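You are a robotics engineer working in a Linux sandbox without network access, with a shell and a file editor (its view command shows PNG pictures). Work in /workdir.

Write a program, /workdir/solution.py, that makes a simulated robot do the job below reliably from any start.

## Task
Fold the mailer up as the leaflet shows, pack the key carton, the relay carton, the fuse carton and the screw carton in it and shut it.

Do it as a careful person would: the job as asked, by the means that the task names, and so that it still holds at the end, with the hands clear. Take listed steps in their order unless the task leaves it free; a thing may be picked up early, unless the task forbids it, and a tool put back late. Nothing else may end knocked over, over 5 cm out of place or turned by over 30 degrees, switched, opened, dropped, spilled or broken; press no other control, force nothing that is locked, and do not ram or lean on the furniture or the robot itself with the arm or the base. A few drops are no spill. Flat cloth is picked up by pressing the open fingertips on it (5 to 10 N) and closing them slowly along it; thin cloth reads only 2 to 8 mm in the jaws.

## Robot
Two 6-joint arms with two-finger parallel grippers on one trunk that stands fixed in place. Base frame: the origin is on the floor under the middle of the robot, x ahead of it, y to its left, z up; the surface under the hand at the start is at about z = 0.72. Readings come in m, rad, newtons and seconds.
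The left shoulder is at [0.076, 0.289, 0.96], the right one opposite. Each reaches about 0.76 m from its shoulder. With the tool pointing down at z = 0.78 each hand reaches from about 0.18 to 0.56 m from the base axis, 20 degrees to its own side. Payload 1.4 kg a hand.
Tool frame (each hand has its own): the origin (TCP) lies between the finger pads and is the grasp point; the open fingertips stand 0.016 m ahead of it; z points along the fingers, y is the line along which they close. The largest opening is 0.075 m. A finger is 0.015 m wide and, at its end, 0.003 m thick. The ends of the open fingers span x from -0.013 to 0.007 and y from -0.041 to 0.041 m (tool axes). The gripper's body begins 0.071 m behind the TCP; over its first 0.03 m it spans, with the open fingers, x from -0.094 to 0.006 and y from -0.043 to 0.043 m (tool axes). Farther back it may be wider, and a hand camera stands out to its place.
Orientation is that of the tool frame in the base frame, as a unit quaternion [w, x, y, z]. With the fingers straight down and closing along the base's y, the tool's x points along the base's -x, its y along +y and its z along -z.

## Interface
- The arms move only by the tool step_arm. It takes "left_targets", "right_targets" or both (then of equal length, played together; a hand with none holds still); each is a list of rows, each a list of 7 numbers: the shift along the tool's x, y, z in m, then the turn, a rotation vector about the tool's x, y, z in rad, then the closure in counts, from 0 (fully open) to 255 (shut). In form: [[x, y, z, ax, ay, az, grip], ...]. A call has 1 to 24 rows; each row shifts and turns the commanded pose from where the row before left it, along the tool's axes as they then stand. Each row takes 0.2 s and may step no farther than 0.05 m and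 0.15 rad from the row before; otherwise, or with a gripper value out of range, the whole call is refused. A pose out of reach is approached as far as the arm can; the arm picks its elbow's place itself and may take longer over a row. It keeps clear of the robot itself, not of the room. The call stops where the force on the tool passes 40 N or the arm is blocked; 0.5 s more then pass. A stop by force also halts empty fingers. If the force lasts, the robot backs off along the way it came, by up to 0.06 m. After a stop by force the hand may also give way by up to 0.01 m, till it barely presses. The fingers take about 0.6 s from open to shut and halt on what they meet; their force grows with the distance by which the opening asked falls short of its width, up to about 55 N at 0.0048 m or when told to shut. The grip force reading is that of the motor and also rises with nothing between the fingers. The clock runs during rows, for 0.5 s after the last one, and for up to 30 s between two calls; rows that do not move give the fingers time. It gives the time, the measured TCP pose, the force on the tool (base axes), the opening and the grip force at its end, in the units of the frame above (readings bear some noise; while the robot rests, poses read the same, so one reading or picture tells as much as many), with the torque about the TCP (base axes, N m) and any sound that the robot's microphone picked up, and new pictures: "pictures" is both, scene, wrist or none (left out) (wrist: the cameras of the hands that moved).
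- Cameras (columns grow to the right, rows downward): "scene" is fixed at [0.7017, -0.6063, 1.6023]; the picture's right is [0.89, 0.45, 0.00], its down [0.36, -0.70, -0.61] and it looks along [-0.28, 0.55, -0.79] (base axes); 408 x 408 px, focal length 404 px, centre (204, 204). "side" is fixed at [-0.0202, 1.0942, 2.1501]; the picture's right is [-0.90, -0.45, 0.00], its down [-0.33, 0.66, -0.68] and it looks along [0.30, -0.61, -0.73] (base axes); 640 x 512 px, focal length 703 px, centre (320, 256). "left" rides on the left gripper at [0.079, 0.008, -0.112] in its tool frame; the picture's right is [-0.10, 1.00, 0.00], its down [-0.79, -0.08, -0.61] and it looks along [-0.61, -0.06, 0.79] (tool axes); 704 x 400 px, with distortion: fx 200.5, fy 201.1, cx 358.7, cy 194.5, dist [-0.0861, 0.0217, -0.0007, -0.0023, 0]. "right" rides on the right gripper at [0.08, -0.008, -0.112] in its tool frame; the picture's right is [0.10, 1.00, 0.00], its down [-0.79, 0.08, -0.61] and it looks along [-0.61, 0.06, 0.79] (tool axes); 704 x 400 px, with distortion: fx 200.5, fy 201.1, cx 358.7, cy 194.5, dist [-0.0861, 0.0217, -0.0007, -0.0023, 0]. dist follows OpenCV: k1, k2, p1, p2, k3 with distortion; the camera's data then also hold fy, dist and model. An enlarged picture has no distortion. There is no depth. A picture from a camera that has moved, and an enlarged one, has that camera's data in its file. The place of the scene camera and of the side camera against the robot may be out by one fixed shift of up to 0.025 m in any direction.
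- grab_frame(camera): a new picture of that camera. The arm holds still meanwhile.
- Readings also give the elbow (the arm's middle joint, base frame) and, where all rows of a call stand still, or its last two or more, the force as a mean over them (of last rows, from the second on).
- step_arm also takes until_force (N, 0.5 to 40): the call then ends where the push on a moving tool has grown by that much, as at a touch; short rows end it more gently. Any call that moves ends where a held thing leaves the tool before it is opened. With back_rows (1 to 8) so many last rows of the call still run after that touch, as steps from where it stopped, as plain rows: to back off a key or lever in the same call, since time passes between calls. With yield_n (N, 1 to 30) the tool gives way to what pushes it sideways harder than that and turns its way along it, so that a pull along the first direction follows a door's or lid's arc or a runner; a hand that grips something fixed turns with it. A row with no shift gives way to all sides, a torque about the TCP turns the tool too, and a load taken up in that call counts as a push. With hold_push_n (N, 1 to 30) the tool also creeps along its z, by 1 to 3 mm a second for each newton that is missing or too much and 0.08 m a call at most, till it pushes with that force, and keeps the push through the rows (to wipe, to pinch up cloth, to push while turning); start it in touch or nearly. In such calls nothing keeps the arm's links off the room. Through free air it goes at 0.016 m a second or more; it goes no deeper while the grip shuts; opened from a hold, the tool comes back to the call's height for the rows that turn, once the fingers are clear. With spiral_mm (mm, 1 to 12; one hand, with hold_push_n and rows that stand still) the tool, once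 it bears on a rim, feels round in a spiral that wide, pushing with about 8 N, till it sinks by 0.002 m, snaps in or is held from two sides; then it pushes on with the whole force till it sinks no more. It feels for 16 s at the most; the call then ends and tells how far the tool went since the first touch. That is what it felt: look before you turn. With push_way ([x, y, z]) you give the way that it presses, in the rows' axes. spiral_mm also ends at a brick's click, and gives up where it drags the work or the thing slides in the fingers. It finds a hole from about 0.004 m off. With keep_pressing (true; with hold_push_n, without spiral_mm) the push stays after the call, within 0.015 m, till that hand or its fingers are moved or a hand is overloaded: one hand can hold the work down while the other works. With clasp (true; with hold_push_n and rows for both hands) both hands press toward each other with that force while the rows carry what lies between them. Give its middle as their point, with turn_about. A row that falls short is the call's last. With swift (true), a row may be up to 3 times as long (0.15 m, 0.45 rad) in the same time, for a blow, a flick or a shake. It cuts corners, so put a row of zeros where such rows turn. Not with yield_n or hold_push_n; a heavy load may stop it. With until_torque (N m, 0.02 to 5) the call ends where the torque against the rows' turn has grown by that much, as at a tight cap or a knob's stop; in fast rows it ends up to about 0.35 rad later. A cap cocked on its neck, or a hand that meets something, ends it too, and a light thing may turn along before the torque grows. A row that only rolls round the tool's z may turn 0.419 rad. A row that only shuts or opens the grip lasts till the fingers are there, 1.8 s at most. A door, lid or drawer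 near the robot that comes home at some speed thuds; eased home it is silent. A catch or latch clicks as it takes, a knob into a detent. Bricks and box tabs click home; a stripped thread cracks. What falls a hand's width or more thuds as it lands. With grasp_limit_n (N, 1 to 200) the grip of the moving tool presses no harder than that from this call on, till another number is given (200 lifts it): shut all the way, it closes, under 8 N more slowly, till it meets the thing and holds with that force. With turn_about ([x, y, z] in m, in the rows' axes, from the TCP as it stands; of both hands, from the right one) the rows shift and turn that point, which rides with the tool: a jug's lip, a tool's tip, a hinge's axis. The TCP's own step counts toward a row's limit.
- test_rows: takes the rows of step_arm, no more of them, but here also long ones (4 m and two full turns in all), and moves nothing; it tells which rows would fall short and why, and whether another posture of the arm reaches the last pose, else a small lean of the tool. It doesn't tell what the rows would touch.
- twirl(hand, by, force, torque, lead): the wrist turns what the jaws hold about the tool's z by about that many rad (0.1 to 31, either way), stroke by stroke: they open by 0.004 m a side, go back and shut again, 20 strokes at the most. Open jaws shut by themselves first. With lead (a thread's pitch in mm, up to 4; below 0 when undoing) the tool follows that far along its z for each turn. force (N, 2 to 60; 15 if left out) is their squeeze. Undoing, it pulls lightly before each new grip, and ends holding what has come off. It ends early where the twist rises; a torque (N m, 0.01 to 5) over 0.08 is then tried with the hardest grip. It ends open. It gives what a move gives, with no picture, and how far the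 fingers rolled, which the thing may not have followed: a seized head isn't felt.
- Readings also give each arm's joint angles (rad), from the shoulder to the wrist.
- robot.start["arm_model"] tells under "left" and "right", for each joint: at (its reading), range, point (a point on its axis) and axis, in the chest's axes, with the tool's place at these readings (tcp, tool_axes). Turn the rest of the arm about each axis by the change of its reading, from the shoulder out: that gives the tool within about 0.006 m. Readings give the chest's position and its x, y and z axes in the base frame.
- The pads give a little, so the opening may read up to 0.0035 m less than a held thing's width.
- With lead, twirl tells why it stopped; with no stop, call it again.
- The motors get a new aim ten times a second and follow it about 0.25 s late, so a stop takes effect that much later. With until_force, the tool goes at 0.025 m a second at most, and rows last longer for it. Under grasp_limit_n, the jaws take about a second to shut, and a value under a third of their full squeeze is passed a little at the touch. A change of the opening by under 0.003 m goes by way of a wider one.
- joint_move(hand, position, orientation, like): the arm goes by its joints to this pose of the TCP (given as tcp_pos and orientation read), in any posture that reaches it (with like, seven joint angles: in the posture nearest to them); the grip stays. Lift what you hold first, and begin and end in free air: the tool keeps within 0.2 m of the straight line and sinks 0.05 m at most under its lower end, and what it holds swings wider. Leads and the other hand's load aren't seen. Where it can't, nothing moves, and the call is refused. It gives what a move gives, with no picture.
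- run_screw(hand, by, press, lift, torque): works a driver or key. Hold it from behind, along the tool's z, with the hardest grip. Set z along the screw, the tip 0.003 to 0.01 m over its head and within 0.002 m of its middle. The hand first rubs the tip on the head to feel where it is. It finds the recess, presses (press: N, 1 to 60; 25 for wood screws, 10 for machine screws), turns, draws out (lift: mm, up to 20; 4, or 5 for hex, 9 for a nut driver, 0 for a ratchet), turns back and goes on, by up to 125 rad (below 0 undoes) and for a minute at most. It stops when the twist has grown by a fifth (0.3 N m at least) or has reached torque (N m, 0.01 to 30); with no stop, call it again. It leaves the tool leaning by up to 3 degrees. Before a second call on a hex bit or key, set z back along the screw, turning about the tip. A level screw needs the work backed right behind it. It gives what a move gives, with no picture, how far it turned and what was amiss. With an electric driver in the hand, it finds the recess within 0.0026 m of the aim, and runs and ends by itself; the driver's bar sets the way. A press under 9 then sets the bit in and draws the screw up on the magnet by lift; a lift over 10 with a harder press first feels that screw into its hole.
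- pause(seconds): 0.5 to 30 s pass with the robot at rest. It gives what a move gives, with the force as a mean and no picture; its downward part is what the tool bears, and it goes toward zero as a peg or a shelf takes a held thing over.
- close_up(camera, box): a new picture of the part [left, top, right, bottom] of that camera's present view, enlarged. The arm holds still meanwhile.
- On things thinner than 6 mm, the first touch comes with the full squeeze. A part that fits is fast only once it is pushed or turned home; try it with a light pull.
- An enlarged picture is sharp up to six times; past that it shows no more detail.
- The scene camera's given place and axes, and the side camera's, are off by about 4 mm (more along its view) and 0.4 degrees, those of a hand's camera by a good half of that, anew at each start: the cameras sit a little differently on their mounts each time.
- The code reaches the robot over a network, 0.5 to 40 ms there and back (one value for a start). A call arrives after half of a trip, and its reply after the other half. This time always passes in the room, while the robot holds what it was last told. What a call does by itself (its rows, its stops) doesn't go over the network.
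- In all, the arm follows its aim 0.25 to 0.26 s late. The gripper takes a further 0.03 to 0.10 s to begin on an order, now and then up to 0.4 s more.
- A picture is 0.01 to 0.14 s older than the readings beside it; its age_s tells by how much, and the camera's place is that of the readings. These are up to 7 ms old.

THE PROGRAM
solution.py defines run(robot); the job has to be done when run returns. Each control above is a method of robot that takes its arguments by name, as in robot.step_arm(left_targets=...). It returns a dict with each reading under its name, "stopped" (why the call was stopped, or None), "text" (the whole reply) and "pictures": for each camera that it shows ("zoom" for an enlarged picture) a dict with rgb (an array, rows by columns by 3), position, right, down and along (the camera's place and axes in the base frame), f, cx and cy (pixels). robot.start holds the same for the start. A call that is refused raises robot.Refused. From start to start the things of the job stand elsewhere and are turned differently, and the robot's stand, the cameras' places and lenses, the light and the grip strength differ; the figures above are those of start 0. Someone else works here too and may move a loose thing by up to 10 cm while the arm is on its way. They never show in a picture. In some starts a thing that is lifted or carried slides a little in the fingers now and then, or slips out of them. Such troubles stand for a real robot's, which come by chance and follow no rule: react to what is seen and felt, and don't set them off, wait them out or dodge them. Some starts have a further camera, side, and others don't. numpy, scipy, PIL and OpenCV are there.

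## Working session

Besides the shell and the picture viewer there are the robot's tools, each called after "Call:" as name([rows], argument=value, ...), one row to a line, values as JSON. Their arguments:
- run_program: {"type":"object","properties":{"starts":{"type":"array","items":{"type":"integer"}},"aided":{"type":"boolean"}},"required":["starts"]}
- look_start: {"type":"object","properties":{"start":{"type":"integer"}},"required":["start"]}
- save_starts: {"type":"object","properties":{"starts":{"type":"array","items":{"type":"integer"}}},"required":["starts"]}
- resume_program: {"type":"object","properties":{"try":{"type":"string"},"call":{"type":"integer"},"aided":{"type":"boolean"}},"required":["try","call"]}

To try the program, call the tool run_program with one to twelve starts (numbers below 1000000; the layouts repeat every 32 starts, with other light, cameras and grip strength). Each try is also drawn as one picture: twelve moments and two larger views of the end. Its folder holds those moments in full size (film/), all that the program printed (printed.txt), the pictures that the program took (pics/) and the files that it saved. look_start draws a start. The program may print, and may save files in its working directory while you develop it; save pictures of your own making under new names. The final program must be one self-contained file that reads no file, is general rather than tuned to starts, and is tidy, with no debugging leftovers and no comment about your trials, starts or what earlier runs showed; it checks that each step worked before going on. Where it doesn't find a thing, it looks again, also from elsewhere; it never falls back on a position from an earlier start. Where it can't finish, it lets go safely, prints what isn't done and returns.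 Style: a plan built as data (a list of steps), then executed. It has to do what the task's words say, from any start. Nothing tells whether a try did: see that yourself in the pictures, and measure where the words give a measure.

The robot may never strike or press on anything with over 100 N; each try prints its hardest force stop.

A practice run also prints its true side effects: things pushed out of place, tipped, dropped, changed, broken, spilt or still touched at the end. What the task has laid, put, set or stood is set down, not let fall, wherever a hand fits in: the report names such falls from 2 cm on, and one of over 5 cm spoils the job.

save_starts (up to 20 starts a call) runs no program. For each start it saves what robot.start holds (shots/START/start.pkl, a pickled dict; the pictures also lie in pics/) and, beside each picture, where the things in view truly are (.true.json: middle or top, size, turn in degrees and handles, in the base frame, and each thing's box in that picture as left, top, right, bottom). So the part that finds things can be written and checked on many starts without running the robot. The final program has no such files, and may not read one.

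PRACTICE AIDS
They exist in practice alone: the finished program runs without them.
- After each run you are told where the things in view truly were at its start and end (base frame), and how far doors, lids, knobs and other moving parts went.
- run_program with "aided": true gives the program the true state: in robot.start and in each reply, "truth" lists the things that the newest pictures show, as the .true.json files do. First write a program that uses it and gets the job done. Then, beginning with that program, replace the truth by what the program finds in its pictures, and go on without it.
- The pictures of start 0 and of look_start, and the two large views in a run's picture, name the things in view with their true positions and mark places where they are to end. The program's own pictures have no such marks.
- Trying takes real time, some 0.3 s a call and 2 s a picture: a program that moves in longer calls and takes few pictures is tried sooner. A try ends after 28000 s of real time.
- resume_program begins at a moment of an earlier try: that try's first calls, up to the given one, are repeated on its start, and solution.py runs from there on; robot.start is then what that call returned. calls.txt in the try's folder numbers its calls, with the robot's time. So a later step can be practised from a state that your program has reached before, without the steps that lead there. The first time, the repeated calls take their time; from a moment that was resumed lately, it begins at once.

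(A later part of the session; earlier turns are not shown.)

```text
truly, at the end (base frame, m): mailer middle [0.379, -0.007, 0.721], turned -91.0 degrees; key carton middle [0.421, -0.004, 0.731], turned -92.0 degrees; mailer inside top [0.383, -0.007, 0.723], turned -91.0 degrees; relay carton middle [0.371, 0.04, 0.733], turned 89.0 degrees; fuse carton middle [0.368, -0.018, 0.731], turned -2.0 degrees; screw carton middle [0.37, -0.061, 0.731], turned -1.0 degrees; mailer left wall top middle [0.382, 0.094, 0.784], turned to 92.1 degrees (shut 90.0, open 0.0); mailer right wall top middle [0.377, -0.107, 0.784], turned to 92.6 degrees (shut 90.0, open 0.0); mailer left front ear middle [0.347, 0.094, 0.752], turned to 89.5 degrees (shut 90.0, open 0.0); mailer left outer wall middle [0.382, 0.097, 0.753], turned to 89.6 degrees (shut 90.0, open 0.0); mailer right outer wall middle [0.376, -0.11, 0.753], turned to 89.6 degrees (shut 90.0, open 0.0); mailer right front ear middle [0.342, -0.106, 0.752], turned to 89.5 degrees (shut 90.0, open 0.0); mailer left inner wall middle [0.382, 0.09, 0.753], turned to 87.3 degrees (shut 90.0, open 0.0); mailer right inner wall middle [0.377, -0.103, 0.753], turned to 86.8 degrees (shut 90.0, open 0.0); mailer left lid wing middle [0.381, 0.08, 0.759], turned to 103.3 degrees (shut 90.0, open 0.0); mailer right lid wing middle [0.377, -0.096, 0.759], turned to 95.2 degrees (shut 90.0, open 0.0)
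truly, parts that move: mailer right front ear turns from 90 (shut) to 0 (open) degrees: -0 at the start, -76.9 to 172 on the way, 89.5 at the end; mailer right outer wall turns from 90 (shut) to 0 (open) degrees: 0 at the start, -0.9 to 90.4 on the way, 89.6 at the end; mailer right wall top turns from 90 (shut) to 0 (open) degrees: 0 at the start, -0.7 to 99.3 on the way, 92.6 at the end; mailer right inner wall turns from 90 (shut) to 0 (open) degrees: 0 at the start, 0 to 109.3 on the way, 86.8 at the end; mailer left front ear turns from 90 (shut) to 0 (open) degrees: -0 at the start, -76.9 to 172 on the way, 89.5 at the end; mailer front wall turns from 90 (shut) to 0 (open) degrees: 0 at the start, 0 to 160.9 on the way, 89.1 at the end; mailer right back ear turns from 90 (shut) to 0 (open) degrees: 0 at the start, -71 to 172 on the way, 89.6 at the end; mailer left outer wall turns from 90 (shut) to 0 (open) degrees: 0 at the start, -1.7 to 90.5 on the way, 89.6 at the end
Could not pack the relay carton: stopped in row 6 (left hand): the held thing left the tool; the commanded pose is now the measured one
The mailer is folded, packed and shut.

start 228: the program ran to its end; ended at 836 s after 452 calls; force stops 0; side effects: none; picture: runs/100_start228/film.png
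truly, at the start (base frame, m): mailer middle [0.416, -0.079, 0.721], turned -95.0 degrees; key carton middle [0.417, 0.318, 0.728], turned -143.0 degrees; mailer inside top [0.42, -0.079, 0.723], turned -95.0 degrees; relay carton middle [0.53, 0.238, 0.73], turned -26.0 degrees; fuse carton middle [0.547, -0.324, 0.728], turned 35.0 degrees; screw carton middle [0.354, -0.48, 0.728], turned -142.0 degrees; mailer left front ear middle [0.335, 0.056, 0.721], turned to -0.0 degrees (shut 90.0, open 0.0); mailer left outer wall middle [0.427, 0.056, 0.721], turned to 0.0 degrees (shut 90.0, open 0.0); mailer left wall top middle [0.43, 0.091, 0.721], turned to 0.0 degrees (shut 90.0, open 0.0); mailer left inner wall middle [0.433, 0.125, 0.721], turned to 0.0 degrees (shut 90.0, open 0.0); mailer front wall middle [0.323, -0.071, 0.721], turned to 0.0 degrees (shut 90.0, open 0.0); mailer right front ear middle [0.314, -0.198, 0.721], turned to -0.0 degrees (shut 90.0, open 0.0); mailer right wall top middle [0.402, -0.248, 0.721], turned to 0.0 degrees (shut 90.0, open 0.0); mailer right outer wall middle [0.405, -0.213, 0.721], turned to 0.0 degrees (shut 90.0, open 0.0); mailer right inner wall middle [0.399, -0.282, 0.721], turned to 0.0 degrees (shut 90.0, open 0.0); mailer left back ear middle [0.518, 0.041, 0.721], turned to 0.0 degrees (shut 90.0, open 0.0)
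truly, at the end (base frame, m): mailer middle [0.39, -0.025, 0.721], turned -94.0 degrees; key carton middle [0.428, -0.028, 0.731], turned 88.0 degrees; mailer inside top [0.394, -0.025, 0.723], turned -94.0 degrees; relay carton middle [0.38, 0.018, 0.733], turned 86.0 degrees; fuse carton middle [0.378, -0.036, 0.731], turned 176.0 degrees; screw carton middle [0.375, -0.078, 0.731], turned -3.0 degrees; mailer left wall top middle [0.397, 0.075, 0.784], turned to 93.3 degrees (shut 90.0, open 0.0); mailer right wall top middle [0.383, -0.125, 0.784], turned to 91.9 degrees (shut 90.0, open 0.0); mailer left front ear middle [0.362, 0.078, 0.752], turned to 89.5 degrees (shut 90.0, open 0.0); mailer left outer wall middle [0.397, 0.079, 0.753], turned to 89.6 degrees (shut 90.0, open 0.0); mailer right front ear middle [0.348, -0.122, 0.752], turned to 89.5 degrees (shut 90.0, open 0.0); mailer right outer wall middle [0.382, -0.128, 0.753], turned to 89.6 degrees (shut 90.0, open 0.0); mailer left inner wall middle [0.397, 0.071, 0.753], turned to 86.1 degrees (shut 90.0, open 0.0); mailer right inner wall middle [0.383, -0.121, 0.753], turned to 87.4 degrees (shut 90.0, open 0.0); mailer left lid wing middle [0.396, 0.062, 0.759], turned to 103.3 degrees (shut 90.0, open 0.0); mailer right lid wing middle [0.384, -0.115, 0.759], turned to 94.8 degrees (shut 90.0, open 0.0)
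truly, parts that move: mailer left front ear turns from 90 (shut) to 0 (open) degrees: -0 at the start, -77.4 to 172 on the way, 89.5 at the end; mailer left outer wall turns from 90 (shut) to 0 (open) degrees: 0 at the start, -2 to 90.4 on the way, 89.6 at the end; mailer left wall top turns from 90 (shut) to 0 (open) degrees: 0 at the start, -0.7 to 98.5 on the way, 93.3 at the end; mailer left inner wall turns from 90 (shut) to 0 (open) degrees: 0 at the start, 0 to 104.9 on the way, 86.1 at the end; mailer front wall turns from 90 (shut) to 0 (open) degrees: 0 at the start, 0 to 161.1 on the way, 89.1 at the end; mailer right front ear turns from 90 (shut) to 0 (open) degrees: -0 at the start, -77.4 to 172 on the way, 89.5 at the end; mailer right wall top turns from 90 (shut) to 0 (open) degrees: 0 at the start, -0.7 to 99.3 on the way, 91.9 at the end; mailer right outer wall turns from 90 (shut) to 0 (open) degrees: 0 at the start, -0.8 to 90.4 on the way, 89.6 at the end
The mailer is folded, packed and shut.

start 230: the program ran to its end; ended at 879 s after 481 calls; force stops 0; side effects: none; picture: runs/100_start230/film.png
truly, at the start (base frame, m): mailer middle [0.478, 0.012, 0.721], turned -132.0 degrees; key carton middle [0.561, 0.252, 0.728], turned 180.0 degrees; mailer inside top [0.481, 0.009, 0.723], turned -132.0 degrees; relay carton middle [0.445, 0.27, 0.73], turned 63.0 degrees; fuse carton middle [0.384, -0.325, 0.728], turned -68.0 degrees; screw carton middle [0.448, -0.25, 0.728], turned -49.0 degrees; mailer right inner wall middle [0.343, -0.141, 0.721], turned to 0.0 degrees (shut 90.0, open 0.0); mailer right wall top middle [0.365, -0.116, 0.721], turned to 0.0 degrees (shut 90.0, open 0.0); mailer right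 outer wall middle [0.388, -0.089, 0.721], turned to 0.0 degrees (shut 90.0, open 0.0); mailer right front ear middle [0.325, -0.023, 0.721], turned to -0.0 degrees (shut 90.0, open 0.0); mailer right back ear middle [0.462, -0.145, 0.721], turned to 0.0 degrees (shut 90.0, open 0.0); display circuit board middle [0.413, 0.619, 0.738], turned -91.0 degrees; mailer front wall middle [0.409, 0.073, 0.721], turned to 0.0 degrees (shut 90.0, open 0.0); mailer right lid wing middle [0.54, -0.198, 0.721], turned to 0.0 degrees (shut 90.0, open 0.0); hold-down bar middle [0.53, 0.463, 0.735], turned -90.0 degrees; display circuit board middle [0.491, 0.619, 0.738], turned -89.0 degrees
truly, at the end (base frame, m): mailer middle [0.406, -0.009, 0.721], turned -91.0 degrees; key carton middle [0.444, -0.008, 0.731], turned 89.0 degrees; mailer inside top [0.41, -0.009, 0.723], turned -91.0 degrees; relay carton middle [0.399, 0.035, 0.733], turned -92.0 degrees; fuse carton middle [0.398, -0.017, 0.731], turned -2.0 degrees; screw carton middle [0.396, -0.064, 0.731], turned 179.0 degrees; mailer left wall top middle [0.408, 0.091, 0.784], turned to 92.4 degrees (shut 90.0, open 0.0); mailer right wall top middle [0.404, -0.109, 0.784], turned to 92.0 degrees (shut 90.0, open 0.0); mailer left front ear middle [0.373, 0.091, 0.752], turned to 89.5 degrees (shut 90.0, open 0.0); mailer left outer wall middle [0.408, 0.094, 0.753], turned to 89.6 degrees (shut 90.0, open 0.0); mailer right outer wall middle [0.404, -0.113, 0.753], turned to 89.6 degrees (shut 90.0, open 0.0); mailer right front ear middle [0.37, -0.109, 0.752], turned to 89.5 degrees (shut 90.0, open 0.0); mailer left inner wall middle [0.408, 0.087, 0.753], turned to 86.9 degrees (shut 90.0, open 0.0); mailer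 right inner wall middle [0.404, -0.106, 0.753], turned to 87.4 degrees (shut 90.0, open 0.0); mailer left lid wing middle [0.408, 0.077, 0.759], turned to 103.3 degrees (shut 90.0, open 0.0); mailer right lid wing middle [0.405, -0.099, 0.759], turned to 95.4 degrees (shut 90.0, open 0.0)
truly, parts that move: mailer right inner wall turns from 90 (shut) to 0 (open) degrees: 0 at the start, 0 to 109.6 on the way, 87.4 at the end; mailer right wall top turns from 90 (shut) to 0 (open) degrees: 0 at the start, -0.7 to 99 on the way, 92 at the end; mailer right outer wall turns from 90 (shut) to 0 (open) degrees: 0 at the start, -1.1 to 90.4 on the way, 89.6 at the end; mailer right front ear turns from 90 (shut) to 0 (open) degrees: -0 at the start, -76 to 172 on the way, 89.5 at the end; mailer right back ear turns from 90 (shut) to 0 (open) degrees: 0 at the start, -74.6 to 172 on the way, 89.6 at the end; mailer front wall turns from 90 (shut) to 0 (open) degrees: 0 at the start, -0.1 to 160.8 on the way, 89.1 at the end; mailer right lid wing turns from 90 (shut) to 0 (open) degrees: 0 at the start, -18.4 to 172 on the way, 95.4 at the end; mailer left front ear turns from 90 (shut) to 0 (open) degrees: -0 at the start, -76 to 172 on the way, 89.5 at the end
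The mailer is folded, packed and shut.

start 233: the program ran to its end; ended at 863 s after 483 calls; force stops 0; side effects: none; picture: runs/100_start233/film.png
truly, at the start (base frame, m): mailer middle [0.409, 0.007, 0.721], turned -70.0 degrees; key carton middle [0.542, 0.422, 0.728], turned 176.0 degrees; mailer inside top [0.412, 0.008, 0.723], turned -70.0 degrees; relay carton middle [0.501, 0.269, 0.73], turned -124.0 degrees; fuse carton middle [0.354, -0.376, 0.728], turned 100.0 degrees; screw carton middle [0.357, -0.265, 0.728], turned -111.0 degrees; mailer right front ear middle [0.367, -0.145, 0.721], turned to -0.0 degrees (shut 90.0, open 0.0); mailer front wall middle [0.322, -0.025, 0.721], turned to 0.0 degrees (shut 90.0, open 0.0); mailer right outer wall middle [0.455, -0.12, 0.721], turned to 0.0 degrees (shut 90.0, open 0.0); mailer right wall top middle [0.467, -0.153, 0.721], turned to 0.0 degrees (shut 90.0, open 0.0); display circuit board middle [0.363, 0.669, 0.738], turned -91.0 degrees; mailer right inner wall middle [0.479, -0.185, 0.721], turned to 0.0 degrees (shut 90.0, open 0.0); hold-down bar middle [0.48, 0.513, 0.735], turned -90.0 degrees; hold-down bar middle [0.48, 0.558, 0.735], turned -90.0 degrees; display circuit board middle [0.441, 0.669, 0.738], turned -89.0 degrees; mailer left front ear middle [0.279, 0.094, 0.721], turned to -0.0 degrees (shut 90.0, open 0.0)
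truly, at the end (base frame, m): mailer middle [0.382, 0.002, 0.721], turned -89.0 degrees; key carton middle [0.417, 0.006, 0.731], turned 92.0 degrees; mailer inside top [0.386, 0.002, 0.723], turned -89.0 degrees; relay carton middle [0.368, 0.044, 0.733], turned 91.0 degrees; screw carton middle [0.371, -0.048, 0.731], turned -179.0 degrees; mailer right wall top middle [0.383, -0.099, 0.784], turned to 92.2 degrees (shut 90.0, open 0.0); mailer left wall top middle [0.381, 0.102, 0.784], turned to 91.9 degrees (shut 90.0, open 0.0); mailer left front ear middle [0.346, 0.101, 0.752], turned to 89.5 degrees (shut 90.0, open 0.0); mailer right outer wall middle [0.383, -0.102, 0.753], turned to 89.6 degrees (shut 90.0, open 0.0); mailer right front ear middle [0.349, -0.099, 0.752], turned to 89.5 degrees (shut 90.0, open 0.0); mailer left outer wall middle [0.381, 0.105, 0.753], turned to 89.6 degrees (shut 90.0, open 0.0); mailer right inner wall middle [0.383, -0.095, 0.753], turned to 87.1 degrees (shut 90.0, open 0.0); mailer left inner wall middle [0.381, 0.098, 0.753], turned to 87.4 degrees (shut 90.0, open 0.0); mailer left lid wing middle [0.381, 0.088, 0.759], turned to 103.3 degrees (shut 90.0, open 0.0); mailer lid middle [0.382, 0.002, 0.782], turned to 91.0 degrees (shut 90.0, open 0.0); mailer front wall middle [0.32, 0.001, 0.753], turned to 89.1 degrees (shut 90.0, open 0.0)
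truly, parts that move: mailer right front ear turns from 90 (shut) to 0 (open) degrees: -0 at the start, -74.2 to 172 on the way, 89.5 at the end; mailer front wall turns from 90 (shut) to 0 (open) degrees: 0 at the start, 0 to 160.3 on the way, 89.1 at the end; mailer right outer wall turns from 90 (shut) to 0 (open) degrees: 0 at the start, -0.9 to 90.5 on the way, 89.6 at the end; mailer right wall top turns from 90 (shut) to 0 (open) degrees: 0 at the start, -0.7 to 99.2 on the way, 92.2 at the end; mailer right inner wall turns from 90 (shut) to 0 (open) degrees: 0 at the start, 0 to 111.2 on the way, 87.1 at the end; mailer left front ear turns from 90 (shut) to 0 (open) degrees: -0 at the start, -74.2 to 172 on the way, 89.5 at the end; mailer left outer wall turns from 90 (shut) to 0 (open) degrees: 0 at the start, -2.7 to 90.4 on the way, 89.6 at the end; mailer left wall top turns from 90 (shut) to 0 (open) degrees: 0 at the start, -0.9 to 99.1 on the way, 91.9 at the end
The mailer is folded, packed and shut.

start 234: the program ran to its end; ended at 888 s after 486 calls; force stops 0; side effects: none; picture: runs/100_start234/film.png
truly, at the start (base frame, m): mailer middle [0.415, -0.019, 0.721], turned -94.0 degrees; key carton middle [0.373, 0.353, 0.728], turned -39.0 degrees; mailer inside top [0.419, -0.019, 0.723], turned -94.0 degrees; relay carton middle [0.602, 0.263, 0.73], turned -55.0 degrees; fuse carton middle [0.545, -0.371, 0.728], turned -46.0 degrees; screw carton middle [0.38, -0.424, 0.728], turned -112.0 degrees; mailer right outer wall middle [0.406, -0.154, 0.721], turned to 0.0 degrees (shut 90.0, open 0.0); mailer right wall top middle [0.404, -0.189, 0.721], turned to 0.0 degrees (shut 90.0, open 0.0); mailer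 right front ear middle [0.315, -0.14, 0.721], turned to -0.0 degrees (shut 90.0, open 0.0); mailer right inner wall middle [0.402, -0.223, 0.721], turned to 0.0 degrees (shut 90.0, open 0.0); mailer right back ear middle [0.498, -0.152, 0.721], turned to 0.0 degrees (shut 90.0, open 0.0); mailer front wall middle [0.322, -0.013, 0.721], turned to 0.0 degrees (shut 90.0, open 0.0); mailer back wall middle [0.508, -0.025, 0.721], turned to -0.0 degrees (shut 90.0, open 0.0); mailer left front ear middle [0.331, 0.114, 0.721], turned to -0.0 degrees (shut 90.0, open 0.0); mailer right lid wing middle [0.592, -0.146, 0.721], turned to 0.0 degrees (shut 90.0, open 0.0); mailer left outer wall middle [0.423, 0.116, 0.721], turned to 0.0 degrees (shut 90.0, open 0.0)
truly, at the end (base frame, m): mailer middle [0.398, -0.003, 0.721], turned -90.0 degrees; key carton middle [0.436, -0.002, 0.731], turned -90.0 degrees; mailer inside top [0.402, -0.003, 0.723], turned -90.0 degrees; relay carton middle [0.386, 0.039, 0.733], turned 90.0 degrees; fuse carton middle [0.388, -0.011, 0.731], turned 179.0 degrees; screw carton middle [0.385, -0.056, 0.731], turned 0.0 degrees; mailer left wall top middle [0.398, 0.097, 0.784], turned to 90.8 degrees (shut 90.0, open 0.0); mailer right wall top middle [0.397, -0.103, 0.784], turned to 92.7 degrees (shut 90.0, open 0.0); mailer left front ear middle [0.364, 0.097, 0.752], turned to 89.5 degrees (shut 90.0, open 0.0); mailer left outer wall middle [0.398, 0.101, 0.753], turned to 89.6 degrees (shut 90.0, open 0.0); mailer right outer wall middle [0.397, -0.106, 0.753], turned to 89.6 degrees (shut 90.0, open 0.0); mailer right front ear middle [0.363, -0.103, 0.752], turned to 89.5 degrees (shut 90.0, open 0.0); mailer left inner wall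 middle [0.398, 0.094, 0.753], turned to 88.6 degrees (shut 90.0, open 0.0); mailer right inner wall middle [0.397, -0.099, 0.753], turned to 86.6 degrees (shut 90.0, open 0.0); mailer right lid wing middle [0.398, -0.093, 0.759], turned to 95.3 degrees (shut 90.0, open 0.0); mailer left lid wing middle [0.398, 0.084, 0.759], turned to 103.3 degrees (shut 90.0, open 0.0)
truly, parts that move: mailer right outer wall turns from 90 (shut) to 0 (open) degrees: 0 at the start, -1 to 90.4 on the way, 89.6 at the end; mailer right wall top turns from 90 (shut) to 0 (open) degrees: 0 at the start, -0.6 to 99.5 on the way, 92.7 at the end; mailer right front ear turns from 90 (shut) to 0 (open) degrees: -0 at the start, -74.9 to 172 on the way, 89.5 at the end; mailer right inner wall turns from 90 (shut) to 0 (open) degrees: 0 at the start, 0 to 112.5 on the way, 86.6 at the end; mailer right back ear turns from 90 (shut) to 0 (open) degrees: 0 at the start, -60.1 to 172 on the way, 89.6 at the end; mailer front wall turns from 90 (shut) to 0 (open) degrees: 0 at the start, 0 to 160.4 on the way, 89.1 at the end; mailer back wall turns from 90 (shut) to 0 (open) degrees: -0 at the start, -0.1 to 157.8 on the way, 89.3 at the end; mailer left front ear turns from 90 (shut) to 0 (open) degrees: -0 at the start, -74.9 to 172 on the way, 89.5 at the end
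Could not clear the way of the screw carton: the screw carton was missed
The mailer is folded, packed and shut.

start 237: the program ran to its end; ended at 842 s after 473 calls; force stops 0; side effects: none; picture: runs/100_start237/film.png
truly, at the start (base frame, m): mailer middle [0.43, -0.064, 0.721], turned -120.0 degrees; key carton middle [0.421, 0.237, 0.728], turned 179.0 degrees; mailer inside top [0.434, -0.066, 0.723], turned -120.0 degrees; relay carton middle [0.447, 0.384, 0.73], turned 56.0 degrees; fuse carton middle [0.406, -0.322, 0.728], turned -26.0 degrees; screw carton middle [0.342, -0.473, 0.728], turned 38.0 degrees; mailer right wall top middle [0.345, -0.211, 0.721], turned to 0.0 degrees (shut 90.0, open 0.0); mailer right outer wall middle [0.362, -0.181, 0.721], turned to 0.0 degrees (shut 90.0, open 0.0); mailer right inner wall middle [0.327, -0.24, 0.721], turned to 0.0 degrees (shut 90.0, open 0.0); mailer right front ear middle [0.287, -0.128, 0.721], turned to -0.0 degrees (shut 90.0, open 0.0); mailer left front ear middle [0.416, 0.092, 0.721], turned to -0.0 degrees (shut 90.0, open 0.0); mailer right back ear middle [0.445, -0.22, 0.721], turned to 0.0 degrees (shut 90.0, open 0.0); mailer front wall middle [0.35, -0.017, 0.721], turned to 0.0 degrees (shut 90.0, open 0.0); mailer left outer wall middle [0.499, 0.053, 0.721], turned to 0.0 degrees (shut 90.0, open 0.0); mailer left wall top middle [0.516, 0.083, 0.721], turned to 0.0 degrees (shut 90.0, open 0.0); mailer back wall middle [0.511, -0.111, 0.721], turned to -0.0 degrees (shut 90.0, open 0.0)
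truly, at the end (base frame, m): mailer middle [0.379, -0.018, 0.721], turned -94.0 degrees; key carton middle [0.418, -0.019, 0.731], turned 88.0 degrees; mailer inside top [0.383, -0.018, 0.723], turned -94.0 degrees; relay carton middle [0.371, 0.026, 0.733], turned -95.0 degrees; fuse carton middle [0.368, -0.025, 0.731], turned -4.0 degrees; screw carton middle [0.367, -0.072, 0.731], turned 177.0 degrees; mailer left wall top middle [0.386, 0.082, 0.784], turned to 92.1 degrees (shut 90.0, open 0.0); mailer right wall top middle [0.373, -0.118, 0.784], turned to 91.1 degrees (shut 90.0, open 0.0); mailer left front ear middle [0.352, 0.084, 0.752], turned to 89.6 degrees (shut 90.0, open 0.0); mailer left outer wall middle [0.387, 0.085, 0.753], turned to 89.6 degrees (shut 90.0, open 0.0); mailer right outer wall middle [0.372, -0.121, 0.753], turned to 89.6 degrees (shut 90.0, open 0.0); mailer right front ear middle [0.338, -0.115, 0.752], turned to 89.5 degrees (shut 90.0, open 0.0); mailer left inner wall middle [0.386, 0.078, 0.753], turned to 87.2 degrees (shut 90.0, open 0.0); mailer right inner wall middle [0.373, -0.114, 0.753], turned to 88.3 degrees (shut 90.0, open 0.0); mailer right lid wing middle [0.373, -0.108, 0.759], turned to 94.7 degrees (shut 90.0, open 0.0); mailer left lid wing middle [0.386, 0.068, 0.759], turned to 103.2 degrees (shut 90.0, open 0.0)
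truly, parts that move: mailer right wall top turns from 90 (shut) to 0 (open) degrees: 0 at the start, -0.7 to 99.1 on the way, 91.1 at the end; mailer right outer wall turns from 90 (shut) to 0 (open) degrees: 0 at the start, -0.8 to 90.4 on the way, 89.6 at the end; mailer right inner wall turns from 90 (shut) to 0 (open) degrees: 0 at the start, 0 to 110.9 on the way, 88.3 at the end; mailer right front ear turns from 90 (shut) to 0 (open) degrees: -0 at the start, -76.7 to 172 on the way, 89.5 at the end; mailer left front ear turns from 90 (shut) to 0 (open) degrees: -0 at the start, -76.7 to 172 on the way, 89.6 at the end; mailer right back ear turns from 90 (shut) to 0 (open) degrees: 0 at the start, -74.2 to 172 on the way, 89.6 at the end; mailer front wall turns from 90 (shut) to 0 (open) degrees: 0 at the start, 0 to 160.9 on the way, 88.8 at the end; mailer left outer wall turns from 90 (shut) to 0 (open) degrees: 0 at the start, -1.1 to 90.5 on the way, 89.6 at the end
Could not pack the key carton: the key carton was missed
The mailer is folded, packed and shut.

start 239: the program ran to its end; ended at 837 s after 463 calls; force stops 0; side effects: none; picture: runs/100_start239/film.png
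truly, at the start (base frame, m): mailer middle [0.357, -0.035, 0.721], turned -78.0 degrees; key carton middle [0.498, 0.245, 0.728], turned -33.0 degrees; mailer inside top [0.361, -0.034, 0.723], turned -78.0 degrees; relay carton middle [0.553, 0.352, 0.73], turned 73.0 degrees; fuse carton middle [0.618, -0.274, 0.728], turned -126.0 degrees; screw carton middle [0.532, -0.245, 0.728], turned -4.0 degrees; mailer left wall top middle [0.323, 0.132, 0.721], turned to 0.0 degrees (shut 90.0, open 0.0); mailer left outer wall middle [0.33, 0.097, 0.721], turned to 0.0 degrees (shut 90.0, open 0.0); mailer left inner wall middle [0.316, 0.165, 0.721], turned to 0.0 degrees (shut 90.0, open 0.0); mailer left back ear middle [0.421, 0.108, 0.721], turned to 0.0 degrees (shut 90.0, open 0.0); mailer left front ear middle [0.242, 0.072, 0.721], turned to -0.0 degrees (shut 90.0, open 0.0); mailer left lid wing middle [0.515, 0.116, 0.721], turned to 0.0 degrees (shut 90.0, open 0.0); mailer back wall middle [0.448, -0.016, 0.721], turned to -0.0 degrees (shut 90.0, open 0.0); scrap tray middle [0.38, -0.565, 0.735], turned -90.0 degrees; mailer front wall middle [0.266, -0.053, 0.721], turned to 0.0 degrees (shut 90.0, open 0.0); mailer lid middle [0.538, 0.002, 0.721], turned to -0.0 degrees (shut 90.0, open 0.0)
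truly, at the end (base frame, m): mailer middle [0.38, 0.003, 0.721], turned -89.0 degrees; key carton middle [0.415, 0.006, 0.731], turned -88.0 degrees; mailer inside top [0.384, 0.003, 0.723], turned -89.0 degrees; relay carton middle [0.369, 0.046, 0.733], turned 90.0 degrees; fuse carton middle [0.368, -0.007, 0.731], turned 0.0 degrees; screw carton middle [0.368, -0.049, 0.731], turned 0.0 degrees; mailer right wall top middle [0.381, -0.097, 0.784], turned to 92.3 degrees (shut 90.0, open 0.0); mailer left wall top middle [0.379, 0.103, 0.784], turned to 91.9 degrees (shut 90.0, open 0.0); mailer left front ear middle [0.344, 0.103, 0.752], turned to 89.5 degrees (shut 90.0, open 0.0); mailer left outer wall middle [0.379, 0.107, 0.753], turned to 89.6 degrees (shut 90.0, open 0.0); mailer right outer wall middle [0.381, -0.1, 0.753], turned to 89.6 degrees (shut 90.0, open 0.0); mailer right front ear middle [0.347, -0.097, 0.752], turned to 89.5 degrees (shut 90.0, open 0.0); mailer left inner wall middle [0.379, 0.099, 0.753], turned to 87.5 degrees (shut 90.0, open 0.0); mailer right inner wall middle [0.381, -0.093, 0.753], turned to 87.0 degrees (shut 90.0, open 0.0); mailer right lid wing middle [0.381, -0.087, 0.759], turned to 94.9 degrees (shut 90.0, open 0.0); mailer left lid wing middle [0.379, 0.09, 0.759], turned to 103.3 degrees (shut 90.0, open 0.0)
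truly, parts that move: mailer left wall top turns from 90 (shut) to 0 (open) degrees: 0 at the start, -0.9 to 98.6 on the way, 91.9 at the end; mailer left outer wall turns from 90 (shut) to 0 (open) degrees: 0 at the start, -1.7 to 90.5 on the way, 89.6 at the end; mailer left inner wall turns from 90 (shut) to 0 (open) degrees: 0 at the start, 0 to 109.9 on the way, 87.5 at the end; mailer left back ear turns from 90 (shut) to 0 (open) degrees: 0 at the start, -42.2 to 171 on the way, 90 at the end; mailer left front ear turns from 90 (shut) to 0 (open) degrees: -0 at the start, -75.7 to 172 on the way, 89.5 at the end; mailer left lid wing turns from 90 (shut) to 0 (open) degrees: 0 at the start, 0 to 172 on the way, 103.3 at the end; mailer back wall turns from 90 (shut) to 0 (open) degrees: -0 at the start, -0.1 to 160.7 on the way, 91.2 at the end; mailer front wall turns from 90 (shut) to 0 (open) degrees: 0 at the start, 0 to 160.7 on the way, 89.1 at the end
The mailer is folded, packed and shut.
```

```bash
cd /workdir; ls runs/100_start242/film; python3 - <<'E'
import cv2,numpy as np,glob
T=[]
for n in (232,242,235,224,225,226,228,230,233,234,237,239):
    f=sorted(glob.glob(f'runs/100_start{n}/pics/*_right.png'))[-1]; im=cv2.imread(f)[0:260,230:560]
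    im=cv2.convertScaleAbs(im,alpha=130/im.mean()); im=cv2.resize(im,None,fx=1.15,fy=1.15); cv2.putText(im,str(n),(5,20),0,.7,(255,255,255),2); T.append(im)
cv2.imwrite('/tmp/m.png',np.vstack([np.hstack(T[i:i+4]) for i in (0,4,8)]))
E
cat src/p8d_shut.py
```

```text
00_0s.png
01_37s.png
02_78s.png
03_103s.png
04_149s.png
05_212s.png
06_303s.png
07_428s.png
08_588s.png
09_692s.png
10_812s.png
11_940s.png


# ---------------------------------------------------------------- steps: shutting it

WING_PINCH = (54, 60, 121)


def on_wing(angle, force=0, depth=0, out=0, **more):
    """One finger behind the wing, the other behind the lid."""
    (p, axes), R = on('right wing', (134.4, 182.4, -depth), {'back': 90, 'right wing': angle}), stance(52, 0, 0)
    opening = (42 * sin(angle) + 14) * (angle > 0)
    return to(p - R[:, 2] * out, R, axes[:, 2] * force, opening, (1, -opening / 2, 16), **more)


def pinch_wing(job, side):
    """With the other hand holding the front wall, fold a wing in and squeeze it flat on the lid."""
    carry(job, PACKING, 25)
    take_front(job, -side, 32, 34, 200, lean=12)
    job.go(side, [to((230, 20, 150), stance(30, 0, 45), opening=0, tip=TIP), on_wing(0, 0, 22, 50), on_wing(0, 0, 22)], to(push=(0, 0, -20)), wait=2)
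    job.steer(side, [on_wing(*point) for point in ((0, 0, 12), (15, 1.5, 8), (30, 2, 6), (50, 2.3, 4), (70, 2.5, 2), (90, 2.5))], speed=8)
    job.go(side, [on_wing(105, 2.5), on_wing(120, 2)], speed=8, wait=0)
    job.relax(side)
    job.go(side, [on_wing(135, 1), on_wing(150), on_wing(163)], speed=8, wait=2)
    job.go(side, to(WING_PINCH, tip=TIP))
    job.grip(side, 200)
    job.go(side, to(), wait=3)
    if not 4.5 < job.arm(side).gap < 12:
        raise Trouble('the wing is not between the fingers')


def leave_wing(job, side):
    job.go(side, [on_wing(angle) for angle in (150, 135, 120, 100, 80)] + [on_wing(75, out=70, speed=25)], speed=12)


def fold_wing(job, side):
    name = f'{hand_of(side)} wing'
    if 90 < job.angles[name] < 125:
        return
    pinch_wing(job, side)
    leave_wing(job, side)
    job.go(side, REST)
    leave_front(job, -side)
    job.rest()
    job.see(span('lid', -20, 25) + span(name, 0, 130))
    job.expect(name, 87, 125)


def caging(lid, squeeze=5, swing=2):
    """One finger keeps the tuck flap bent while the other lies on the lid."""
    forward = max(0, lid - 32)
    slant, R = lid - forward, stance(np.interp(lid, (0, 40), (10, 0)), forward, 180)
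    opening = 35 * (cos(slant + 22) + sin(slant + 22) * sin(slant) / cos(slant)) + 3
    p, axes = on('tuck', (35, 279.1, 0), {'back': 90, 'lid': lid, 'tuck': 112})
    return to(p, R, axes[:, 2] * squeeze - swing * np.array([0, cos(lid), sin(lid)]), opening, (1, opening / 2, 16))


def fold_tuck(job):
    """While the left hand keeps the lid by its wing, bend the tuck flap over and keep it so."""
    def behind(angle, radius, force=0, way=0):
        return to((30, 61.5 - radius * sin(angle), 182.6 + radius * cos(angle)), stance(*lookup(((0, 20, 12), (90, 10, 5)), angle), 180),
                  (0, -force * cos(way), -force * sin(way)), 54, (1, 27, 16))
    if job.angles['lid'] > 70:
        return
    job.expect('lid', -20, 30)
    pinch_wing(job, LEFT)
    leave_front(job, RIGHT)
    job.go(RIGHT, [to((150, 0, 265), stance(20, 15, 150), opening=54, tip=TIP), behind(-12, 84), behind(-24, 48)], to(WING_PINCH), wait=2)
    angle, force, radius = -15, 4, 43
    for _ in range(18):
        job.go(RIGHT, behind(min(angle + 14, 106), radius, force, angle + 8), to(WING_PINCH, push=(0, force * cos(angle + 8), 0)), speed=8, wait=2)
        ahead, above = 61.5 + 2 * (job.tip(LEFT)[1] - 60) - job.tip(RIGHT)[1], job.tip(RIGHT)[2] - 182.6
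        last, angle = angle, np.degrees(np.arctan2(ahead, above))
        if angle > 102:
            break
        force, radius = min(force + (angle - last < 7), 9), np.clip(radius + .6 * (42 - np.hypot(ahead, above)), 36, 56)
    else:
        raise Trouble('the tuck flap does not bend')
    job.go(RIGHT, caging(0), to(WING_PINCH), speed=6, wait=2)
    leave_wing(job, LEFT)
    job.angles.update({'left wing': 103, 'tuck': 111})


def on_lid(angle, force, forward=0, opening=OPEN, **more):
    p, axes = on('lid', (35, 206, 0), {'back': 90, 'lid': angle})
    return to(p, stance(0, forward, 180), axes[:, 2] * force, opening, (1, -opening / 2, 16), **more)


def push_lid(job, force):
    job.go(RIGHT, [on_lid(80, 6), on_lid(87, 7), on_lid(91, force)], speed=5, wait=3)
    job.go(RIGHT, [on_lid(88, 0), to((90, -20, 140), speed=12)], speed=5)
    job.rest()
    job.angles.update({'lid': 90, 'tuck': 90, 'left wing': 100, 'right wing': 100})
    job.see(span('lid', 0, 95))


def lower_lid(job):
    """Lead the lid down, squeezing so that the tuck flap's end clears the front wall; if it catches, go back and squeeze more."""
    def polar(p):
        return np.hypot(p[1] - 61.5, p[2] - 62.9), np.degrees(np.arctan2(61.5 - p[1], p[2] - 62.9))
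    (radius, start), lid, squeeze, swing, stalls = polar(caging(0)['p']), 0, 4, 2, 0
    for _ in range(36):
        job.go(RIGHT, caging(min(lid + 9, 70), squeeze, swing), speed=5, wait=2)
        reach, angle = polar(job.tip(RIGHT))
        gain, lid = angle - start - lid, angle - start
        if lid > 68:
            return
        squeeze = np.clip(squeeze + .25 * (reach - radius + 2), 1, 10)
        swing = np.clip(swing + .6 * (gain < min(5, 68 - lid + gain)) - .6 * (gain > 11), 0, 6)
        stalls = stalls + 1 if lid > 52 and gain < 1.2 else 0
        if stalls == 2:
            lid, radius, squeeze, swing, stalls = lid - 12, radius - 4, squeeze + 1.2, max(swing - 1.2, 1), 0
            job.go(RIGHT, caging(lid, squeeze, 0), speed=5, wait=3)
    raise Trouble('the lid does not come down')


def swing_lid(job):
    """With a left fingertip on the side wall, swing the lid down till the tuck flap is behind the front wall."""
    def pin(z, force=0, x=100, **more):
        return to((x, -25, z), stance(42, 0, 10), (0, 0, -force), opening=0, tip=(-4.7, 0, 16), **more)
    if job.angles['lid'] > 70:
        return
    job.go(LEFT, pin(100, x=150), wait=2)
    job.see(span('lid', -10, 30), LEFT)
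    job.go(LEFT, [pin(80, speed=15), pin(72, speed=6)], wait=3)
    job.steer(LEFT, [pin(72)])
    job.go(LEFT, [pin(67, 2, speed=3), pin(66, 15)], wait=3)
    if job.tip(LEFT)[2] < 58:
        raise Trouble('the fingertip slipped off the side wall')
    lower_lid(job)
    job.go(RIGHT, [on_lid(71, 3, 22, 48), on_lid(72, 4, 8, 60), on_lid(74, 5, 0, 72)], speed=5, spin=.08, wait=2)
    job.relax(LEFT)
    job.go(LEFT, [to((100, -25, 68)), to((125, -25, 85), speed=10), REST])
    push_lid(job, 12)
    job.expect('lid', 70, 105)


def press_lid(job):
    if job.angles['lid'] < 87:
        job.go(RIGHT, [to((90, -20, 140), stance(0, 0, 180), opening=OPEN), on_lid(55, 0), on_lid(72, 0, speed=8)])
        push_lid(job, 20 + 2 * job.failures())
    job.expect('lid', 86, 105)
```

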